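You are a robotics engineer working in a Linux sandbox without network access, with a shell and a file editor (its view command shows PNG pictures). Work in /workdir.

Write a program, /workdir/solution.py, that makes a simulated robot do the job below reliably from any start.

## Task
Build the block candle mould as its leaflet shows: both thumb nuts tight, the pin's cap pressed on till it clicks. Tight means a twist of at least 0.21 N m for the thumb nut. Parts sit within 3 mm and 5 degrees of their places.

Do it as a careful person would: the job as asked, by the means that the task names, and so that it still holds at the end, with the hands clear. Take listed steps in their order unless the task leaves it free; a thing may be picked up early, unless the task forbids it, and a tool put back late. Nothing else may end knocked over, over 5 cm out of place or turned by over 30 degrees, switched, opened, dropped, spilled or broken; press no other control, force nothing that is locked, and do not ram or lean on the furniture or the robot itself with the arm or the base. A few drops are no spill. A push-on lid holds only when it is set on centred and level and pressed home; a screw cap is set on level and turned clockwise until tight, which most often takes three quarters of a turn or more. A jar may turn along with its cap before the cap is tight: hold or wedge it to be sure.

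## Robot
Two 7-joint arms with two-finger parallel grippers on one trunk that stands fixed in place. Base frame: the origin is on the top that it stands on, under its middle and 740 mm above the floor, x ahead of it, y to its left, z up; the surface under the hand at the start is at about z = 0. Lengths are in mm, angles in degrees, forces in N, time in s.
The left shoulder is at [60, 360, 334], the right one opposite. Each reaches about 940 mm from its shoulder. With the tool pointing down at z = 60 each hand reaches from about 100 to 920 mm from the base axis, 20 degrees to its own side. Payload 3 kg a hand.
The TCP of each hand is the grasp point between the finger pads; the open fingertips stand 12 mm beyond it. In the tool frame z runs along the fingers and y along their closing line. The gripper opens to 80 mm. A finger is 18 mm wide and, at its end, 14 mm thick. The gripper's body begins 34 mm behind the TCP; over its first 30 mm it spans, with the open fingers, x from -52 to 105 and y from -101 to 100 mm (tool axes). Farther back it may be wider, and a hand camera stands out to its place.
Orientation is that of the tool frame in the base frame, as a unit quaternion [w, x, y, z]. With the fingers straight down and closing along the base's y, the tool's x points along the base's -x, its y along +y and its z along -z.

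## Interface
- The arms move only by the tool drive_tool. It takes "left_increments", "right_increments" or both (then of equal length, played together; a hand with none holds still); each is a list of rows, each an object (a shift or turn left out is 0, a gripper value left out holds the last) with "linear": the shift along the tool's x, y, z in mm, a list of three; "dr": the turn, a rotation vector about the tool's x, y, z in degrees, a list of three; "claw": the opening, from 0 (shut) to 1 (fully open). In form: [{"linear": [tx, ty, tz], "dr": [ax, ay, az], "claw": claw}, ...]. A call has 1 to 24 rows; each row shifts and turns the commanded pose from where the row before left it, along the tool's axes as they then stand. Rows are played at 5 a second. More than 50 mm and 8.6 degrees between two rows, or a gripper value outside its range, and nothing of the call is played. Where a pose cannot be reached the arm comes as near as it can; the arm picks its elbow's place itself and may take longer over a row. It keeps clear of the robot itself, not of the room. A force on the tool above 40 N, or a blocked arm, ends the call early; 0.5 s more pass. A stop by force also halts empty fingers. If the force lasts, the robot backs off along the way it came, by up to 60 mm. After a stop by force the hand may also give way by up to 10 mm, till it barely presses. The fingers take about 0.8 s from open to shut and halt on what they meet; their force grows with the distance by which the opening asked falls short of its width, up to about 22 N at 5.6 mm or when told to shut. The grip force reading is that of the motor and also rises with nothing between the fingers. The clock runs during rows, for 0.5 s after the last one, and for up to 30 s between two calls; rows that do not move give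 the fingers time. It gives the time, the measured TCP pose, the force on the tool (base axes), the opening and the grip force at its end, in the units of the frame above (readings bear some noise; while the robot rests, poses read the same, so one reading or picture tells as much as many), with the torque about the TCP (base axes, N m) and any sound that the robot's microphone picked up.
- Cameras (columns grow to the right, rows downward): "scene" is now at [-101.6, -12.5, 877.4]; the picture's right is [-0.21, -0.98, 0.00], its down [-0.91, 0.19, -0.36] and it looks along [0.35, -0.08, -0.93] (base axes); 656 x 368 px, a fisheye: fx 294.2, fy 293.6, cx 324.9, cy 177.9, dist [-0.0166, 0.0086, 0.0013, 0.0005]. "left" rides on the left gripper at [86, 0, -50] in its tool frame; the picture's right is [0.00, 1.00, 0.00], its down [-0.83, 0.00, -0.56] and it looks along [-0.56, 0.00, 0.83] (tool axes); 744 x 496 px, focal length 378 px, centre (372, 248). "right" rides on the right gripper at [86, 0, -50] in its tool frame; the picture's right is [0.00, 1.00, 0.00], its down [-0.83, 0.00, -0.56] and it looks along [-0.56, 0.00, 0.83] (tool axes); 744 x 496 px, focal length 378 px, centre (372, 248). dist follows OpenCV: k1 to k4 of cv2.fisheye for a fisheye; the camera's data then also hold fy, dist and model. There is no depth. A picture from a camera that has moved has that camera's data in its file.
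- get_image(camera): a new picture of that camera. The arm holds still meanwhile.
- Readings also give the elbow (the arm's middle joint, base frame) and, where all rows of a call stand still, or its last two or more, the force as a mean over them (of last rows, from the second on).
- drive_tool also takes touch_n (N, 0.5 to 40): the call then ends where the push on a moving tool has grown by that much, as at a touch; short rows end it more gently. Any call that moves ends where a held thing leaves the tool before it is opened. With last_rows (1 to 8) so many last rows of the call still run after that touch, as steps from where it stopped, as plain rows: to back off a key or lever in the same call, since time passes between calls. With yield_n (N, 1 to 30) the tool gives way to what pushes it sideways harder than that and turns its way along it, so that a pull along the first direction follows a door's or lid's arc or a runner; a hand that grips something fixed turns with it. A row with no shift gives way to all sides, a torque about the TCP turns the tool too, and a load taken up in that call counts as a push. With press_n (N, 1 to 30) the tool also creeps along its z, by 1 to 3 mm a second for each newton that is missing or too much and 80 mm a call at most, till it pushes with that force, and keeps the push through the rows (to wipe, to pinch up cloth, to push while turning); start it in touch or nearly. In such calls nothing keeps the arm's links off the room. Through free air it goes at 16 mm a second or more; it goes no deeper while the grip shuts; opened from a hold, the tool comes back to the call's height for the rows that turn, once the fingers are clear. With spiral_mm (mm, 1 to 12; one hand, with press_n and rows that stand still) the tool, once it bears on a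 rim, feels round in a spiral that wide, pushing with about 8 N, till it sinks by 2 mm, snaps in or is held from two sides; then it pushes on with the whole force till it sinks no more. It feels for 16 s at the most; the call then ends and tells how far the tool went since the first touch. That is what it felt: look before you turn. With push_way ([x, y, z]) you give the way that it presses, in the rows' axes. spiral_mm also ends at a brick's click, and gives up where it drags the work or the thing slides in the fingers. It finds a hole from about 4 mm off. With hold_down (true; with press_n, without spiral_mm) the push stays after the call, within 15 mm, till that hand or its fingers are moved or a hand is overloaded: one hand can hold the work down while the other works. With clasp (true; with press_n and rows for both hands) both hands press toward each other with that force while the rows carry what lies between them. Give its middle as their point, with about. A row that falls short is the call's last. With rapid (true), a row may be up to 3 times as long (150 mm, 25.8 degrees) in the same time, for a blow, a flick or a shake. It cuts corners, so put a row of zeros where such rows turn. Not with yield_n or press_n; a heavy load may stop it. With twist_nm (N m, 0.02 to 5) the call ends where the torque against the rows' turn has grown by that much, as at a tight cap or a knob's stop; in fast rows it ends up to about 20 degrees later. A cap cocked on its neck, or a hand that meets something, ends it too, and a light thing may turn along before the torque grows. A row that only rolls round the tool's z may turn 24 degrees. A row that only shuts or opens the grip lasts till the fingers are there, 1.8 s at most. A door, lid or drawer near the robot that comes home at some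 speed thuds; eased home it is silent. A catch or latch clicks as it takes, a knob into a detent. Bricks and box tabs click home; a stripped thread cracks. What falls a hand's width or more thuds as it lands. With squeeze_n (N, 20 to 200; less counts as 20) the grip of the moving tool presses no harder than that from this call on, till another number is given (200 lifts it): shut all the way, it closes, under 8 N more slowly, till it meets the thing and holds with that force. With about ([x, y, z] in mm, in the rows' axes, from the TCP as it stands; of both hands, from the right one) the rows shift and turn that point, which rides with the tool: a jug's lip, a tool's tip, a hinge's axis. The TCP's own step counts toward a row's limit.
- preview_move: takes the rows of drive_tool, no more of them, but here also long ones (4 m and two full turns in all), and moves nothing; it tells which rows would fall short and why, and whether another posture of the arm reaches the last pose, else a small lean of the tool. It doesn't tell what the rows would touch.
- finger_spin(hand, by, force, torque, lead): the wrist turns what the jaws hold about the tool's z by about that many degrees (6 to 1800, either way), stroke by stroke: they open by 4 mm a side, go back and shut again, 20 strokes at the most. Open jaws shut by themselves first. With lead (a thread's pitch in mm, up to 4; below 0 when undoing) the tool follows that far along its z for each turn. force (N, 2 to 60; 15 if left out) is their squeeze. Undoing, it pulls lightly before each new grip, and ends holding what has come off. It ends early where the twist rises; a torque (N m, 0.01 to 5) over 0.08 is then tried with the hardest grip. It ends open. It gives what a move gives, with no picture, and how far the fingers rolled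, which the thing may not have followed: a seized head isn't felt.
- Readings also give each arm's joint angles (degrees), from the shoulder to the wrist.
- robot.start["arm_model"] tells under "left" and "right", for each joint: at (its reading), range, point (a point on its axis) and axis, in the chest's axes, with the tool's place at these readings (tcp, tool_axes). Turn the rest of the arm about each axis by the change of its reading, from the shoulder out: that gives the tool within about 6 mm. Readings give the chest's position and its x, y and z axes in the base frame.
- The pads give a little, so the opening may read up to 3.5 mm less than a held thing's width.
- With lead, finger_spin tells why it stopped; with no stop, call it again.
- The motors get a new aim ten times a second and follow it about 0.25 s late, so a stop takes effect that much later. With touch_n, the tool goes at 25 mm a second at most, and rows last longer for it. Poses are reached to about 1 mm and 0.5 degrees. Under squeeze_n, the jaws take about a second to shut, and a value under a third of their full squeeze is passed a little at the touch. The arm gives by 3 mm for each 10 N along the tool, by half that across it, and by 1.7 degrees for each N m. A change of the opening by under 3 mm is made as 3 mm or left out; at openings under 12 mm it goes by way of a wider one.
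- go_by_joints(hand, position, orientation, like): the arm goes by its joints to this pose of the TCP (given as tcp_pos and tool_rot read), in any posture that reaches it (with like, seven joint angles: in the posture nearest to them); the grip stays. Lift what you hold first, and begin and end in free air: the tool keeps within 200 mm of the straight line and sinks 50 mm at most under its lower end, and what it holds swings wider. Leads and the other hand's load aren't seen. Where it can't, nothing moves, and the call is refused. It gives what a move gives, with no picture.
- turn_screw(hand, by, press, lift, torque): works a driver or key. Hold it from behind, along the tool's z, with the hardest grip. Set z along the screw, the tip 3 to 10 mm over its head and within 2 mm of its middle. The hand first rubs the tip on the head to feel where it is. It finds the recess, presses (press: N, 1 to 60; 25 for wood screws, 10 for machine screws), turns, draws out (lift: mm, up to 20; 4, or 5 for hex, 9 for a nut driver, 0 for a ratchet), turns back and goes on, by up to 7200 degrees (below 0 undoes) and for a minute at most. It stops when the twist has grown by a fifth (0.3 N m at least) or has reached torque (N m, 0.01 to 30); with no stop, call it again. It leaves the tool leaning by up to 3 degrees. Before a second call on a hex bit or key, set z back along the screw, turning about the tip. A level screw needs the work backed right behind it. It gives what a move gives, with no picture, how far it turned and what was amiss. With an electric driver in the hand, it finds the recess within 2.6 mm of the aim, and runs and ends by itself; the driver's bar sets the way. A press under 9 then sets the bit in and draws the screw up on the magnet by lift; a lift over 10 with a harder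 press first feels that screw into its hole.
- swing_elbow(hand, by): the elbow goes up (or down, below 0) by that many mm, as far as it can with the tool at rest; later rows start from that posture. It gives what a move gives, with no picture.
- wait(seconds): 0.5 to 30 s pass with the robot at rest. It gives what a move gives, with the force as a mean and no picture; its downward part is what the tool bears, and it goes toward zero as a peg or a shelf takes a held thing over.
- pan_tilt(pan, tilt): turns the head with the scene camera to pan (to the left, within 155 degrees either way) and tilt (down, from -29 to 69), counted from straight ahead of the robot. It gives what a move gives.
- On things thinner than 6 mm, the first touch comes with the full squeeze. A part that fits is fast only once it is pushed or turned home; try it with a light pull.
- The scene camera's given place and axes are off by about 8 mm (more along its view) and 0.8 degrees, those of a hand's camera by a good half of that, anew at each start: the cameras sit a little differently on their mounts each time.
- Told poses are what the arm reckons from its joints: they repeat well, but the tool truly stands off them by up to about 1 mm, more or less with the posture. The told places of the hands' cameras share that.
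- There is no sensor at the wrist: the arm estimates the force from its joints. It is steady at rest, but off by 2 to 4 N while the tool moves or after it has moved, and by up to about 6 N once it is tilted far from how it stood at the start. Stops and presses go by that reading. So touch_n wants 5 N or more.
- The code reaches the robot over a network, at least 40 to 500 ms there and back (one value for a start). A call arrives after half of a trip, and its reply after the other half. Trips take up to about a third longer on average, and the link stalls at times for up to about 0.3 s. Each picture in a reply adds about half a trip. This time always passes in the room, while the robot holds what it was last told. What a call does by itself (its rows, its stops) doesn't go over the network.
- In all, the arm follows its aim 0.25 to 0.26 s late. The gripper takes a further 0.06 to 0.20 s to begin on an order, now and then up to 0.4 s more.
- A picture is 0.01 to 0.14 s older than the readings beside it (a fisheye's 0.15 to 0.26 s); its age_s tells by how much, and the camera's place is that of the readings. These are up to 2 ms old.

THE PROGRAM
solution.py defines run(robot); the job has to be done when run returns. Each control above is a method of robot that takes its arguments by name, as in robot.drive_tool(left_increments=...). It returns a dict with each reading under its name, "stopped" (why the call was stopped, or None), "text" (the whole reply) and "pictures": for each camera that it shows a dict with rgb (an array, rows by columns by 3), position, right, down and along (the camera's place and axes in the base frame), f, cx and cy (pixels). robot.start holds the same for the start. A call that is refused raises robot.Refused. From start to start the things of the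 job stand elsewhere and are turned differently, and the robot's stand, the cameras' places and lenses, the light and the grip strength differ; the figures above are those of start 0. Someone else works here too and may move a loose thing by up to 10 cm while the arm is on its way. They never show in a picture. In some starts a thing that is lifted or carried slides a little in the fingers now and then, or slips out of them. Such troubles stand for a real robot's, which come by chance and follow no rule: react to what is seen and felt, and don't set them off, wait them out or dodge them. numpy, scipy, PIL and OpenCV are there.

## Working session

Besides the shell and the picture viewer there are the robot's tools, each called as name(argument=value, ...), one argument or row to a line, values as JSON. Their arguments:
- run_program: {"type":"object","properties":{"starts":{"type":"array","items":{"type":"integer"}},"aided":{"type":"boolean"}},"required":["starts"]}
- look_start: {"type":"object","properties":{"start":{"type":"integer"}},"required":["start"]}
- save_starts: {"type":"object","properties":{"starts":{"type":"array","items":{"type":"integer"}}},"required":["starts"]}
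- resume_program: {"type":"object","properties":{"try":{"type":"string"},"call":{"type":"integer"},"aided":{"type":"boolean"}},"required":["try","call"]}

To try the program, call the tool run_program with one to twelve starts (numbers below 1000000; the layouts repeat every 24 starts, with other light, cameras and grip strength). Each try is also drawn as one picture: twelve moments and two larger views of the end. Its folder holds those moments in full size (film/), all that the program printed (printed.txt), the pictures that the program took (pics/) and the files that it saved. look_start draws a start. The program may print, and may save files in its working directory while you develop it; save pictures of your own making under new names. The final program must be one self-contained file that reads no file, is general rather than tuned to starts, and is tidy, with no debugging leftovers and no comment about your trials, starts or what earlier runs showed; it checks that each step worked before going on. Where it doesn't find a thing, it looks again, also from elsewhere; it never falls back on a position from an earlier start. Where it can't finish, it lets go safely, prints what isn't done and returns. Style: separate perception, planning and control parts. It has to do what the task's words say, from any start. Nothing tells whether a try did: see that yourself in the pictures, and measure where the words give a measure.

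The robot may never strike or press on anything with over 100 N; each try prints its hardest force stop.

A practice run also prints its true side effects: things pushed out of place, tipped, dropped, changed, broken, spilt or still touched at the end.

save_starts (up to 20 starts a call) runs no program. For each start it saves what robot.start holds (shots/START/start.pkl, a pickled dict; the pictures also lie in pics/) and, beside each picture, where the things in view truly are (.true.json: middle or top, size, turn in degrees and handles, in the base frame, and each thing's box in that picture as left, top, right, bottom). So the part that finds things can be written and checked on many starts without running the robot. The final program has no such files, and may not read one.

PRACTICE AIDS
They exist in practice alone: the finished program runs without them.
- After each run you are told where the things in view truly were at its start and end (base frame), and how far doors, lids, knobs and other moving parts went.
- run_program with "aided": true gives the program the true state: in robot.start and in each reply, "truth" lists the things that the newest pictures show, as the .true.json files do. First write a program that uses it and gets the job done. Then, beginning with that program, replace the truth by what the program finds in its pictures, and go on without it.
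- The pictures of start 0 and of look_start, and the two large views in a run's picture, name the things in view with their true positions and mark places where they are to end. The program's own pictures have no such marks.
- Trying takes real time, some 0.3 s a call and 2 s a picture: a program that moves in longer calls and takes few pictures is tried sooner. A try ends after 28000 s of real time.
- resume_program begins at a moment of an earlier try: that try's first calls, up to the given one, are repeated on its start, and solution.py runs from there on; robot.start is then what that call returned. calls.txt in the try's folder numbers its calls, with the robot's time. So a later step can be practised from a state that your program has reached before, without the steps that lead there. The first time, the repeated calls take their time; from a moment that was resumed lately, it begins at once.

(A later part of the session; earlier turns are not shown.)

```bash
cd /workdir && wc -l src/*.py && ls dev runs | head -120
```

```text
   158 src/10_geometry.py
   359 src/20_kit.py
   406 src/30_perception.py
   129 src/40_arm_model.py
   410 src/50_planner.py
   274 src/60_control.py
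   233 src/70_lookout.py
   356 src/80_job.py
  2325 total
dev:
ba.py
base0.py
dims.py
env.py
ev.py
harness.py
lay.py
layid.py
layouts.pkl
lg.sh
m_all.py
m_cap.py
m_flip.py
m_near.py
m_null.py
m_nut.py
m_nut2.py
m_self.py
m_servo.py
m_short.py
m_slide.py
m_steps.py
m_survey.py
m_tw.py
meas.py
meas2.py
meas3.py
mk.py
mont.py
p_lay.py
p_over.py
p_self.py
sub.py
sum.sh
t_18.py
t_cap.py
t_find.py
t_fit.py
t_flip.py
t_frames.py
t_hard.py
t_inhand.py
t_kin.py
t_map.py
t_opt.py
t_opt2.py
t_plan.py
t_reach.py
t_seek.py
t_self.py
t_selfeval.py
t_selffit.py
t_selfres.py
t_surv.py
t_surv2.py
t_tab.py
t_why.py
tr.py
world.py

runs:
002_start1
004_start0
005_start0
006_start8
007_start2
008_start0
009_start0
009_start1
009_start2
009_start3
010_start10
010_start11
010_start12
010_start13
010_start4
010_start5
010_start6
010_start7
010_start8
010_start9
011_start14
011_start15
011_start16
011_start17
011_start18
011_start19
011_start20
011_start21
011_start22
011_start23
012_start2
012_start8
013_start2
014_start2
015_start2
016_start2
017_start2
018_start2
019_start2
020_start2
021_start2
022_start2
023_start2
024_start2
025_start2
026_start2
027_start2
028_start2
029_start2
030_start2
031_start2
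032_start2
033_start24
033_start25
033_start27
033_start29
034_start26
034_start31
```

```bash
cd /workdir && cat src/10_geometry.py src/20_kit.py
```

```text
"""Builds the block candle mould as its leaflet shows.

The file has five parts: geometry, the kit, perception, planning and control, and then the job.
Lengths are in mm and angles in degrees; poses are 4 x 4 matrices in the robot's base frame.
"""
import contextlib
import copy
import itertools
from collections import Counter
from dataclasses import dataclass, field

import cv2
import numpy as np
from scipy.optimize import least_squares
from scipy.spatial import cKDTree
from scipy.spatial.transform import Rotation


class Trouble(Exception):
    """A step did not work; the text says what was seen or felt."""
    weight = 1.0  # how much it counts toward giving the step up


class Refusal(Trouble):
    """The robot would not carry out a motion; nothing has moved."""
    weight = 0.0


class Shortfall(Trouble):
    """A hand did not get to its aim, though nothing stopped it."""


class NoWay(Trouble):
    """The planner finds no way to do a step."""
    weight = 3.0


class Impasse(Exception):
    """The job can't be finished; the text says why."""


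# ================================================================================================
# Geometry
# ================================================================================================

def shift(x=0.0, y=0.0, z=0.0):
    pose = np.eye(4)
    pose[:3, 3] = x, y, z
    return pose


def turn(x=0.0, y=0.0, z=0.0):
    """The turn about the rotation vector (x, y, z)."""
    pose = np.eye(4)
    pose[:3, :3] = cv2.Rodrigues(np.radians([float(x), float(y), float(z)]))[0]
    return pose


def upright(x, y, z=0.0, yaw=0.0):
    return shift(x, y, z) @ turn(z=yaw)


def nudge(step):
    """The pose of six numbers: a shift, then a rotation vector."""
    return shift(*step[:3]) @ turn(*step[3:6])


def as_step(pose):
    return np.r_[pose[:3, 3], Rotation.from_matrix(pose[:3, :3]).as_rotvec(degrees=True)]


def inverse(pose):
    return np.linalg.inv(pose)


def between(start, end, length, angle=8.0):
    """Poses in equal steps on the straight way from one pose to another, without the first."""
    step = as_step(inverse(start) @ end)
    count = int(np.ceil(max(np.linalg.norm(step[:3]) / length, np.linalg.norm(step[3:]) / angle, 1e-6)))
    return [start @ nudge(step * (k + 1) / count) for k in range(count)]


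def carry(pose, points):
    return np.asarray(points, float) @ pose[:3, :3].T + pose[:3, 3]


def yaw_of(pose):
    return float(np.degrees(np.arctan2(pose[1, 0], pose[0, 0])))


def tilt_of(pose):
    return float(np.degrees(np.arccos(np.clip(pose[2, 2], -1, 1))))


def turned_like(pose, yaw):
    """A pose turned on the spot about the upright."""
    return upright(*pose[:3, 3], yaw) @ shift(*-pose[:3, 3]) @ pose


def levelled(pose, z):
    return upright(*pose[:2, 3], z, yaw_of(pose))


def apart(first, second):
    """The level distance between two poses."""
    return float(np.linalg.norm(first[:2, 3] - second[:2, 3]))


def bearing(start, end):
    return float(np.degrees(np.arctan2(end[1] - start[1], end[0] - start[0])))


def is_near(first, second, length, angle):
    step = as_step(inverse(first) @ second)
    return np.linalg.norm(step[:3]) <= length and np.linalg.norm(step[3:]) <= angle


def unit(vectors):
    return vectors / np.maximum(np.linalg.norm(vectors, axis=-1, keepdims=True), 1e-9)


def box(x, y, z):
    """A box from its three (low, high) spans; a single number is a half width."""
    return np.array([(-span, span) if np.isscalar(span) else span for span in (x, y, z)], float).T


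def drum(radius, span, x=0.0):
    """Boxes that about fill an upright cylinder from within."""
    halves = [radius * np.array([np.cos(angle), np.sin(angle)])
              for angle in np.radians([45] if radius < 4 else [17, 45, 73])]
    return [box((x - along, x + along), across, span) for along, across in halves]


def box_distance(points, boxes):
    """Signed distances of points (..., 3) from each of the boxes: (..., number of boxes)."""
    boxes = np.asarray(boxes)
    out = np.maximum(boxes[:, 0] - points[..., None, :], points[..., None, :] - boxes[:, 1])
    return np.linalg.norm(np.maximum(out, 0), axis=-1) + np.minimum(out.max(axis=-1), 0)


def box_skin(solid, spacing):
    """Points on the faces of a box."""
    axes = [np.linspace(low, high, int(np.ceil((high - low) / spacing)) + 1) for low, high in solid.T]
    grid = np.stack(np.meshgrid(*axes), -1).reshape(-1, 3)
    return grid[((grid == solid[0]) | (grid == solid[1])).any(axis=1)]


def rectangle(half_x, half_y, x=0.0, y=0.0):
    return np.array([[-1, -1], [1, -1], [1, 1], [-1, 1]]) * [half_x, half_y] + [x, y]


def ring(radius, sides, x=0.0, y=0.0):
    angles = np.arange(sides) * 2 * np.pi / sides
    return np.c_[x + radius * np.cos(angles), y + radius * np.sin(angles)]


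UP = np.array([0.0, 0.0, 1.0])
FINGERS_DOWN = np.diag([-1.0, 1.0, -1.0, 1.0])


# ================================================================================================
# The kit
# ================================================================================================

class Shape:
    """The edges that a camera can see of a thing, and boxes that fill it."""

    def __init__(self, spacing, *solids):
        self.spacing = spacing
        self.solids = np.array(solids)
        self.skin = np.concatenate([box_skin(solid, max(5.0, spacing)) for solid in solids])
        self.corners = np.concatenate([box_skin(solid, 999) for solid in solids])
        self.edges = np.zeros((0, 4, 3))  # a point, the edge's way, and the normals of its two faces
        self.rods, self.domes = [], []

    def line(self, start, end, face, other_face):
        start, way = np.array(start, float), np.subtract(end, start)
        count = max(1, round(np.linalg.norm(way) / self.spacing) - 1)
        samples = [[start + way * (k + 1) / (count + 1), unit(way), face, other_face]
                   for k in range(count)]
        self.edges = np.concatenate([self.edges, samples])
        return self

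    def rim(self, outline, z, up=1, hole=False):
        """The border of a face that looks up or down; outlines run anticlockwise."""
        for start, end in zip(outline, np.roll(outline, -1, axis=0)):
            side = [0, 0, up] if hole else np.cross([*unit(end - start), 0], [0, 0, 1])
            self.line([*start, z], [*end, z], [0, 0, up], side)
        return self

    def prism(self, outline, low, high):
        ways = np.c_[unit(np.roll(outline, -1, axis=0) - outline), np.zeros(len(outline))]
        for corner, before, after in zip(outline, np.roll(ways, 1, axis=0), ways):
            if np.cross(before, after)[2] > 0:
                self.line([*corner, low], [*corner, high], *np.cross([before, after], [0, 0, 1]))
        return self.rim(outline, high).rim(outline, low, up=-1)

    def bore(self, outline, low, high):
        return self.rim(outline, high, hole=True).rim(outline, low, up=-1, hole=True)

    def dome(self, radius, top, fillet):
        """The rounded upper border of a round thing, which shows only on the far side."""
        self.domes.append((radius - fillet, top - fillet, fillet))
        return self

    def rod(self, radius, low, high, x=0.0):
        self.rods.append((radius, low, high, x))
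        return self

    def joined(self, parts):
        """This shape with others on it, which are given with their places, turned by quarter turns."""
        whole = copy.copy(self)
        for shape, place in parts:
            edges = shape.edges @ place[:3, :3].T
            edges[:, 0] += place[:3, 3]
            whole.edges = np.concatenate([whole.edges, edges[::3]])
            whole.solids = np.concatenate([whole.solids, np.sort(carry(place, shape.solids), axis=1)])
        return whole

    def seen_from(self, eye):
        """Points on the edges that face an eye, and the edges' ways there."""
        facing = np.einsum('nk,nfk->nf', unit(eye - self.edges[:, 0]), self.edges[:, 2:]).max(axis=1)
        seen = [self.edges[facing > 0.12, :2]]
        for radius, low, high, x in self.rods:
            off = eye[:2] - [x, 0]
            if np.linalg.norm(off) > 2 * radius:
                heights = np.linspace(low, high, round((high - low) / self.spacing) + 2)[1:-1]
                for side in (1, -1):
                    angle = np.arctan2(off[1], off[0]) + side * np.arccos(radius / np.linalg.norm(off))
                    seen.append([[[x + radius * np.cos(angle), radius * np.sin(angle), z], [0, 0, 1]]
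                                 for z in heights])
        for radius, z, fillet in self.domes:
            outward = level_spots(ring(1, 40 if radius > 3 else 16), 0)
            along, up = outward @ eye - radius, eye[2] - z
            slope = np.arctan2(up, along) - np.arccos(fillet / np.maximum(np.hypot(along, up), fillet))
            points = outward * (radius + fillet * np.cos(slope))[:, None] + np.outer(z + fillet * np.sin(slope), UP)
            ways = unit(np.roll(points, -1, axis=0) - np.roll(points, 1, axis=0))
            seen.append(np.stack([points, ways], axis=1)[(slope > 0.05) & (slope < np.pi / 2)])
        return np.concatenate(seen).transpose(1, 0, 2)


def level_spots(outline, z):
    return np.c_[outline, np.full(len(outline), z)]


def axis_spots(low, high):
    return np.outer(np.linspace(low, high, 6), [0, 0, 1])


BASE_TOP, POST_TOP, BAR_TOP, STUD_TIP, STUD_X, SOCKET_AT = 21.0, 107.0, 125.0, 138.0, 78.0, 36.0
THREAD, LEAD = 6.5, 1.0  # how far a nut is screwed down from where it drops to, and how far with each turn
SOCKETS = rectangle(SOCKET_AT, SOCKET_AT)


def base_shape():
    studs = [solid for x in (-STUD_X, STUD_X)
             for solid in drum(6, (BASE_TOP, POST_TOP), x) + drum(3, (POST_TOP, STUD_TIP), x)]
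    shape = Shape(3.0, box(95, 56, (0, BASE_TOP)), *studs).prism(rectangle(95, 56), 0, BASE_TOP)
    shape.rim(rectangle(24, 24), BASE_TOP, hole=True)
    for x, y in SOCKETS:
        shape.rim(rectangle(9.5, 9.5, x, y), BASE_TOP, hole=True)
    for x in (-STUD_X, STUD_X):
        shape.rod(6, BASE_TOP, POST_TOP, x).rod(3, POST_TOP + 2, STUD_TIP - 2, x)
    return shape


def post_shape():
    side = np.array([(-9, -9), (-2.5, -9), (-2.5, -5), (2.5, -5), (2.5, -9)])
    outline = np.concatenate([side @ turn(z=90 * k)[:2, :2].T for k in range(4)])
    ribs = [box(x, y, (0, 100)) for x in ((-9, -2.5), (2.5, 9)) for y in ((-9, -2.5), (2.5, 9))]
    shape = Shape(5.0, box(5, 5, (0, 100)), *ribs).prism(outline, 0, 100)
    shape.spacing = 1.3
    return shape.rim(outline, 100).rim(outline, 0, up=-1)


def wall_shape():
    shape = Shape(4.0, box(30.5, 2, (0, 86))).prism(rectangle(30.5, 2), 0, 86)
    shape.spacing = 1.0
    for x in (-30.5, 30.5):
        for z, up in ((0, -1), (86, 1)):
            shape.line([x, -2, z], [x, 2, z], [0, 0, up], [np.sign(x), 0, 0])
    return shape


def frame_shape():
    half = np.array([(-47, -47), (47, -47), (47, -13), (90, -13), (90, 13), (47, 13)])
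    rails = [box(*spans, (0, 10)) for rail in ((-47, -29), (29, 47))
             for spans in ((47, rail), (rail, 47))]
    shape = Shape(3.0, *rails, box((47, 90), 13, (0, 10)), box((-90, -47), 13, (0, 10)))
    shape.prism(np.r_[half, -half], 0, 10).prism(rectangle(29, 29)[::-1], 0, 10)
    return shape.bore(ring(3.75, 12, STUD_X), 0, 10).bore(ring(3.75, 12, -STUD_X), 0, 10)


def bar_shape():
    shape = Shape(3.0, box(90, 9, (0, 8))).prism(rectangle(90, 9), 0, 8).bore(ring(3.3, 12), 0, 8)
    return shape.bore(ring(3.75, 12, STUD_X), 0, 8).bore(ring(3.75, 12, -STUD_X), 0, 8)


def rack_shape():
    shape = Shape(5.0, box(73.3, 126.2, (0, 18))).prism(rectangle(73.3, 126.2), 0, 18)
    for x, y in rectangle(25, 25, -26.5, 78.5):
        shape.rim(rectangle(10, 10, x, y), 18, hole=True)
    return shape.rim(ring(11.4, 24, 50.4, 78.5), 18, hole=True)


@dataclass(eq=False)
class Hold:
    """A way to hold a part: the tool's pose in the part's frame, and the width between the fingers."""
    pose: np.ndarray
    width: float
    cost: float = 0.0
    rough: bool = False  # good only for moving the part to a better spot


def tip_depth(pitch):
    """How far the fingertips of a leaning hand reach below its grasp point."""
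    return 12 * np.cos(np.radians(pitch)) + 9 * np.sin(np.radians(abs(pitch)))


def holds(width, floor, places, yaws, pitches=(0, 12, -12, 25, -25, 38, -38, 50), cost=0.0):
    """Holds whose fingertips reach down to a floor, at places (x, y) of the part turned by yaws."""
    return [Hold(turn(z=yaw) @ shift(x, y, floor + tip_depth(pitch)) @ FINGERS_DOWN @ turn(y=pitch),
                 width, cost + abs(pitch) / 12 + 0.3 * rank)
            for (rank, (x, y)), yaw, pitch in itertools.product(enumerate(places), yaws, pitches)]


def rough_holds(width, rim, yaws, cost=4.0):
    """Holds on the near side of a low part by a leaning hand, whose fingertips reach just past a rim."""
    leans = ((-12, 2, 11.3), (-18, 2, 12.3), (-24, 2, 13.1), (46, 2, 11.1), (51, 6, 9))  # pitch, floor, reach
    return [Hold(hold.pose, width, cost + floor / 4 + 4 / bite, True)
            for (pitch, floor, reach), bite in itertools.product(leans, (6, 2))
            for hold in holds(width, floor, [(np.sign(pitch) * (rim + reach - bite), 0)], yaws, [pitch])]


@dataclass(eq=False)
class Kind:
    """One sort of thing. Its frame has the origin under its middle and z up, as it is built in."""
    name: str
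    shape: Shape
    paint: str
    spots: np.ndarray  # points inside it, where a camera sees its paint
    period: float = 180.0  # the turn about z after which it looks the same
    rest: np.ndarray = field(default_factory=shift)  # how it is laid out on the table
    steepest: float = 0.0  # how far from upright it can be once it has fallen
    reversible: bool = False  # whether it is the same upside down
    holds: list = field(default_factory=list)

    @property
    def height(self):
        return self.shape.corners[:, 2].max()

    @property
    def girth(self):
        """How far it reaches out from its axis."""
        return np.linalg.norm(self.shape.corners[:, :2], axis=1).max()

    @property
    def flips(self):
        return [shift(), shift(z=self.height) @ turn(x=180)][:1 + self.reversible]

    @property
    def twins(self):
        """The turns that leave it looking the same."""
        return [flip @ turn(z=yaw) for flip in self.flips for yaw in np.arange(0, 360, self.period or 22.5)]


BASE = Kind('base', base_shape(), 'metal', level_spots(np.r_[[(0, 0)], rectangle(88, 49)], 18))
RACK = Kind('rack', rack_shape(), 'wood', period=360.0,
            spots=level_spots(np.r_[[(30, 0)], rectangle(45, 118, 20), rectangle(18, 40, 45)], 16))
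LEAFLET = Kind('leaflet', Shape(12.0, box(210, (0, 4), (0, 297))).prism(rectangle(210, 2, 0, 2), 0, 297),
               'paper', np.array([(x, 2, 6) for x in (0, -200, -100, 100, 200)]), 360.0, turn(x=-27))
REST = Kind('rest', Shape(5.0, box(42, 75, (0, 12))), 'wood', np.zeros((0, 3)))
PAD = Kind('pad', Shape(2.0, box(23, 23, (0, 14))).prism(rectangle(23, 23), 0, 14)
           .rim(ring(11, 24), 14, hole=True), 'pink', level_spots(ring(17, 8), 12), 90.0, steepest=180)
PIN = Kind('pin', Shape(3.0, *drum(2, (0, 118)), *drum(10, (0, 5))).rod(2, 6, 117)
           .rim(ring(10, 24), 5).rim(ring(10, 24), 0, up=-1).dome(2, 118, 0.5),
           'metal', axis_spots(5, 110), 0.0, steepest=120)
POST = Kind('post', post_shape(), 'metal', axis_spots(25, 95), 90.0, steepest=90, reversible=True)
WALL, WALL_SPOTS = wall_shape(), np.array([(x, 0, z) for z in (50, 80) for x in (0, -20, 20)])
FLUTED_WALL = Kind('fluted wall', WALL, 'teal', WALL_SPOTS, steepest=90, reversible=True)
SMOOTH_WALL = Kind('smooth wall', WALL, 'amber', WALL_SPOTS, steepest=90, reversible=True)
FRAME = Kind('frame', frame_shape(), 'black',
             level_spots(np.r_[ring(38, 4), rectangle(38, 38), [(62, 0), (-62, 0)]], 8),
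             rest=shift(z=12), steepest=25)
BAR = Kind('bar', bar_shape(), 'red', level_spots([(x, 0) for x in (12, -12, 45, -45, 66, -66)], 6),
           rest=shift(z=12), steepest=25)
NUT = Kind('nut', Shape(2.0, *drum(13.8, (4, 14))).rim(ring(13.8, 36), 14).rod(13.8, 4, 14)
           .rim(ring(13.8, 36), 4, up=-1).rim(ring(3.25, 12), 14, hole=True),
           'brass', level_spots(ring(8.5, 6), 12), 0.0, steepest=180)
CAP = Kind('cap', Shape(1.5, *drum(9, (0, 14))).rim(ring(9, 36), 0, up=-1).rod(9, 0, 12)
           .dome(9, 15, 3), 'black', level_spots(np.r_[[(0, 0)], ring(4, 5)], 8), 0.0, steepest=180)
RACKED = (PIN, POST, FLUTED_WALL, SMOOTH_WALL)

HALVES, QUARTERS, ALL_ROUND = (0, 180), (0, 90, 180, 270), np.arange(0, 360, 22.5)
PAD.holds = holds(46, 5.5, [(0, 0), (-15, 0), (15, 0)], QUARTERS, (0, 15, -15, 30, -30, -38, 50))
PAD.holds += [hold for skew in (0, 10, -10, 20, -20) for hold in
              rough_holds(46 + abs(skew) / 2, 19 - abs(skew) / 3, np.add(QUARTERS, skew), 4 + abs(skew) / 8)]
PIN.holds = holds(4, 98, [(0, 0)], ALL_ROUND)
POST.holds = holds(18, 77, [(0, 0)], QUARTERS)
FLUTED_WALL.holds = SMOOTH_WALL.holds = holds(61, 71, [(0, 0)], (90, 270)) + holds(4, 71, [(0, 0)], HALVES, cost=8)
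FRAME.holds = holds(18, 1, [(17, 38), (17, -38), (-17, 38), (-17, -38)], HALVES) + holds(
    26, 1, [(60, 0), (-60, 0)], HALVES)
BAR.holds = holds(18, 1, [(-14, 0), (14, 0), (-45, 0), (45, 0)], HALVES)
NUT.holds = holds(27.5, 3, [(0, 0)], ALL_ROUND) + rough_holds(27.5, 0, np.arange(0, 360, 11.25))
CAP.holds = holds(18, 2, [(0, 0)], ALL_ROUND) + rough_holds(18, 0, np.arange(0, 360, 11.25))
# The base is taken by the web between two sockets, with a corner of each fingertip in one of them.
BASE.holds = [hold for pitch in (40, -28) for hold in holds(50, 14.5, [(np.sign(pitch) * 38, 0)], (90, 270), [pitch])]
# Poses of the shut fingers with their tips, or the lower edge of these, just over the cap's middle.
CAP_PUSHES = [hold for pitch, x in ((0, 0), (20, -4.4), (-20, 4.4), (35, -0.5), (-35, 0.5))
              for hold in holds(0, 19, [(x, 0)], ALL_ROUND, [pitch])]


@dataclass(eq=False)
class Seat:
    """Where a part belongs on another, and through what depth it is guided on its way down."""
    kind: Kind
    place: np.ndarray
    depth: float
    on: object = None
    drops: tuple = (0,)  # the heights above its place at which it may be let go
    guides: list = field(default_factory=list)  # the seats of the parts whose tops lead it in
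    tilt: float = None  # for a spot on the table where a fallen part is tipped over: the tilt that it is to end at
    part: object = None  # what sits in it
    fast: bool = False  # whether that is screwed tight or has clicked home

    @property
    def pose(self):
        return self.place if self.on is None else self.on.pose @ self.place

    @property
    def mouth(self):
        """Its pose, moved as far as the tops of its guides stand off their own places."""
        if not self.guides:
            return self.pose
        tops = [[0, 0, guide.kind.height] for guide in self.guides]
        due = np.array([carry(guide.pose, top) for guide, top in zip(self.guides, tops)])[:, :2] @ [1, 1j]
        seen = np.array([carry(guide.part.pose, top) for guide, top in zip(self.guides, tops)])[:, :2] @ [1, 1j]
        off = (seen - due).mean()
        yaw = np.angle((seen[-1] - seen[0]) * np.conj(due[-1] - due[0]), deg=True) if len(due) > 1 else 0
        return shift(off.real, off.imag) @ self.pose @ turn(z=yaw)

    @property
    def done(self):
        return self.part is not None and (self.fast or self.kind not in (NUT, CAP))

    def misfit(self, thing):
        """How far off this seat a thing is, as a share of what is allowed."""
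        off = inverse(self.pose) @ thing.pose
        if self.kind is NUT:
            off[2, 3] = max(off[2, 3], 0)
        return max(np.linalg.norm(off[:3, 3]) / (3.8 if self.kind is CAP else 2.8), tilt_of(off) / 4)


def leaflet_steps(base):
    """The seats of the leaflet's steps 2 to 9, in their order."""
    pad = Seat(PAD, shift(z=17), 4, base, drops=(0, 1))
    pin = Seat(PIN, shift(z=26), 5, base, guides=[pad])
    posts = [Seat(POST, shift(x, y, 7), 14, base) for x, y in SOCKETS]
    walls = [Seat(kind, turn(z=90 * k) @ shift(0, -SOCKET_AT, BASE_TOP), POST_TOP - BASE_TOP, base,
                  drops=(17, 22, 28), guides=[posts[k], posts[(k + 1) % 4]])
             for kind, k in ((FLUTED_WALL, 1), (FLUTED_WALL, 3), (SMOOTH_WALL, 0), (SMOOTH_WALL, 2))]
    return [pad, pin, *posts, *walls, Seat(FRAME, shift(z=POST_TOP), 31, base),
            Seat(BAR, shift(z=117), 27, base, guides=[pin]),
            *(Seat(NUT, shift(x, 0, BAR_TOP + THREAD), 6.5, base) for x in (-STUD_X, STUD_X)),
            Seat(CAP, shift(z=136), 8, base, guides=[pin])]


def rack_slots(rack):
    """The rack's slots; either kind of wall may stand in those of the walls."""
    return [Seat(PIN, shift(50.4, 78.5, 5), 13, rack),
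            *(Seat(POST, shift(x, y, 5), 13, rack) for x, y in rectangle(25, 25, -26.5, 78.5)),
            *(Seat(kind, shift(-26.5, 3.5 - 38 * k, 5), 13, rack)
              for k in range(4) for kind in (FLUTED_WALL, SMOOTH_WALL))]


@dataclass(eq=False)
class Thing:
    """A thing in the room. Its place is counted from what it stands on, and moves with that."""
    kind: Kind
    place: np.ndarray
    on: object = None
    drift: np.ndarray = field(default_factory=shift)  # how far off its place the latest pictures show it
    astray: bool = False  # whether it has to be looked for

    @property
    def anchor(self):
        return self.place if self.on is None else self.on.pose @ self.place

    @property
    def pose(self):
        return self.anchor @ self.drift

    @property
    def middle(self):
        return carry(self.pose, [0, 0, self.kind.height / 2])

    @property
    def fallen(self):
        return self.on is None and tilt_of(self.place) > 1

    @property
    def overturned(self):
        """Whether it is a low part that lies on its side or on its head."""
        return self.kind.steepest == 180 and tilt_of(self.pose) > 45

    def put(self, pose, on=None):
        self.place, self.on, self.drift = pose if on is None else inverse(on.pose) @ pose, on, shift()


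def hand_solids(opening):
    """Boxes that fill the gripper and its camera, in the tool frame; the first six are the fingers."""
    fingers = [box(half, np.sort(side * (opening / 2 + np.array(out))), span) for side in (1, -1)
               for half, out, span in ((9, (0, 14), (-10, 12)), (10.5, (0, 21), (-22, -10)),
                                       (10.5, (0, 27), (-35, -22)))]
    return np.array([*fingers, box(22, 101, (-103, -34)), box((-52, -22), 16, (-76, -38)),
                     box((76, 117), 14, (-80, -41)), box((22, 100), 14, (-103, -66)),
                     box(45, 45, (-170, -100))])
```

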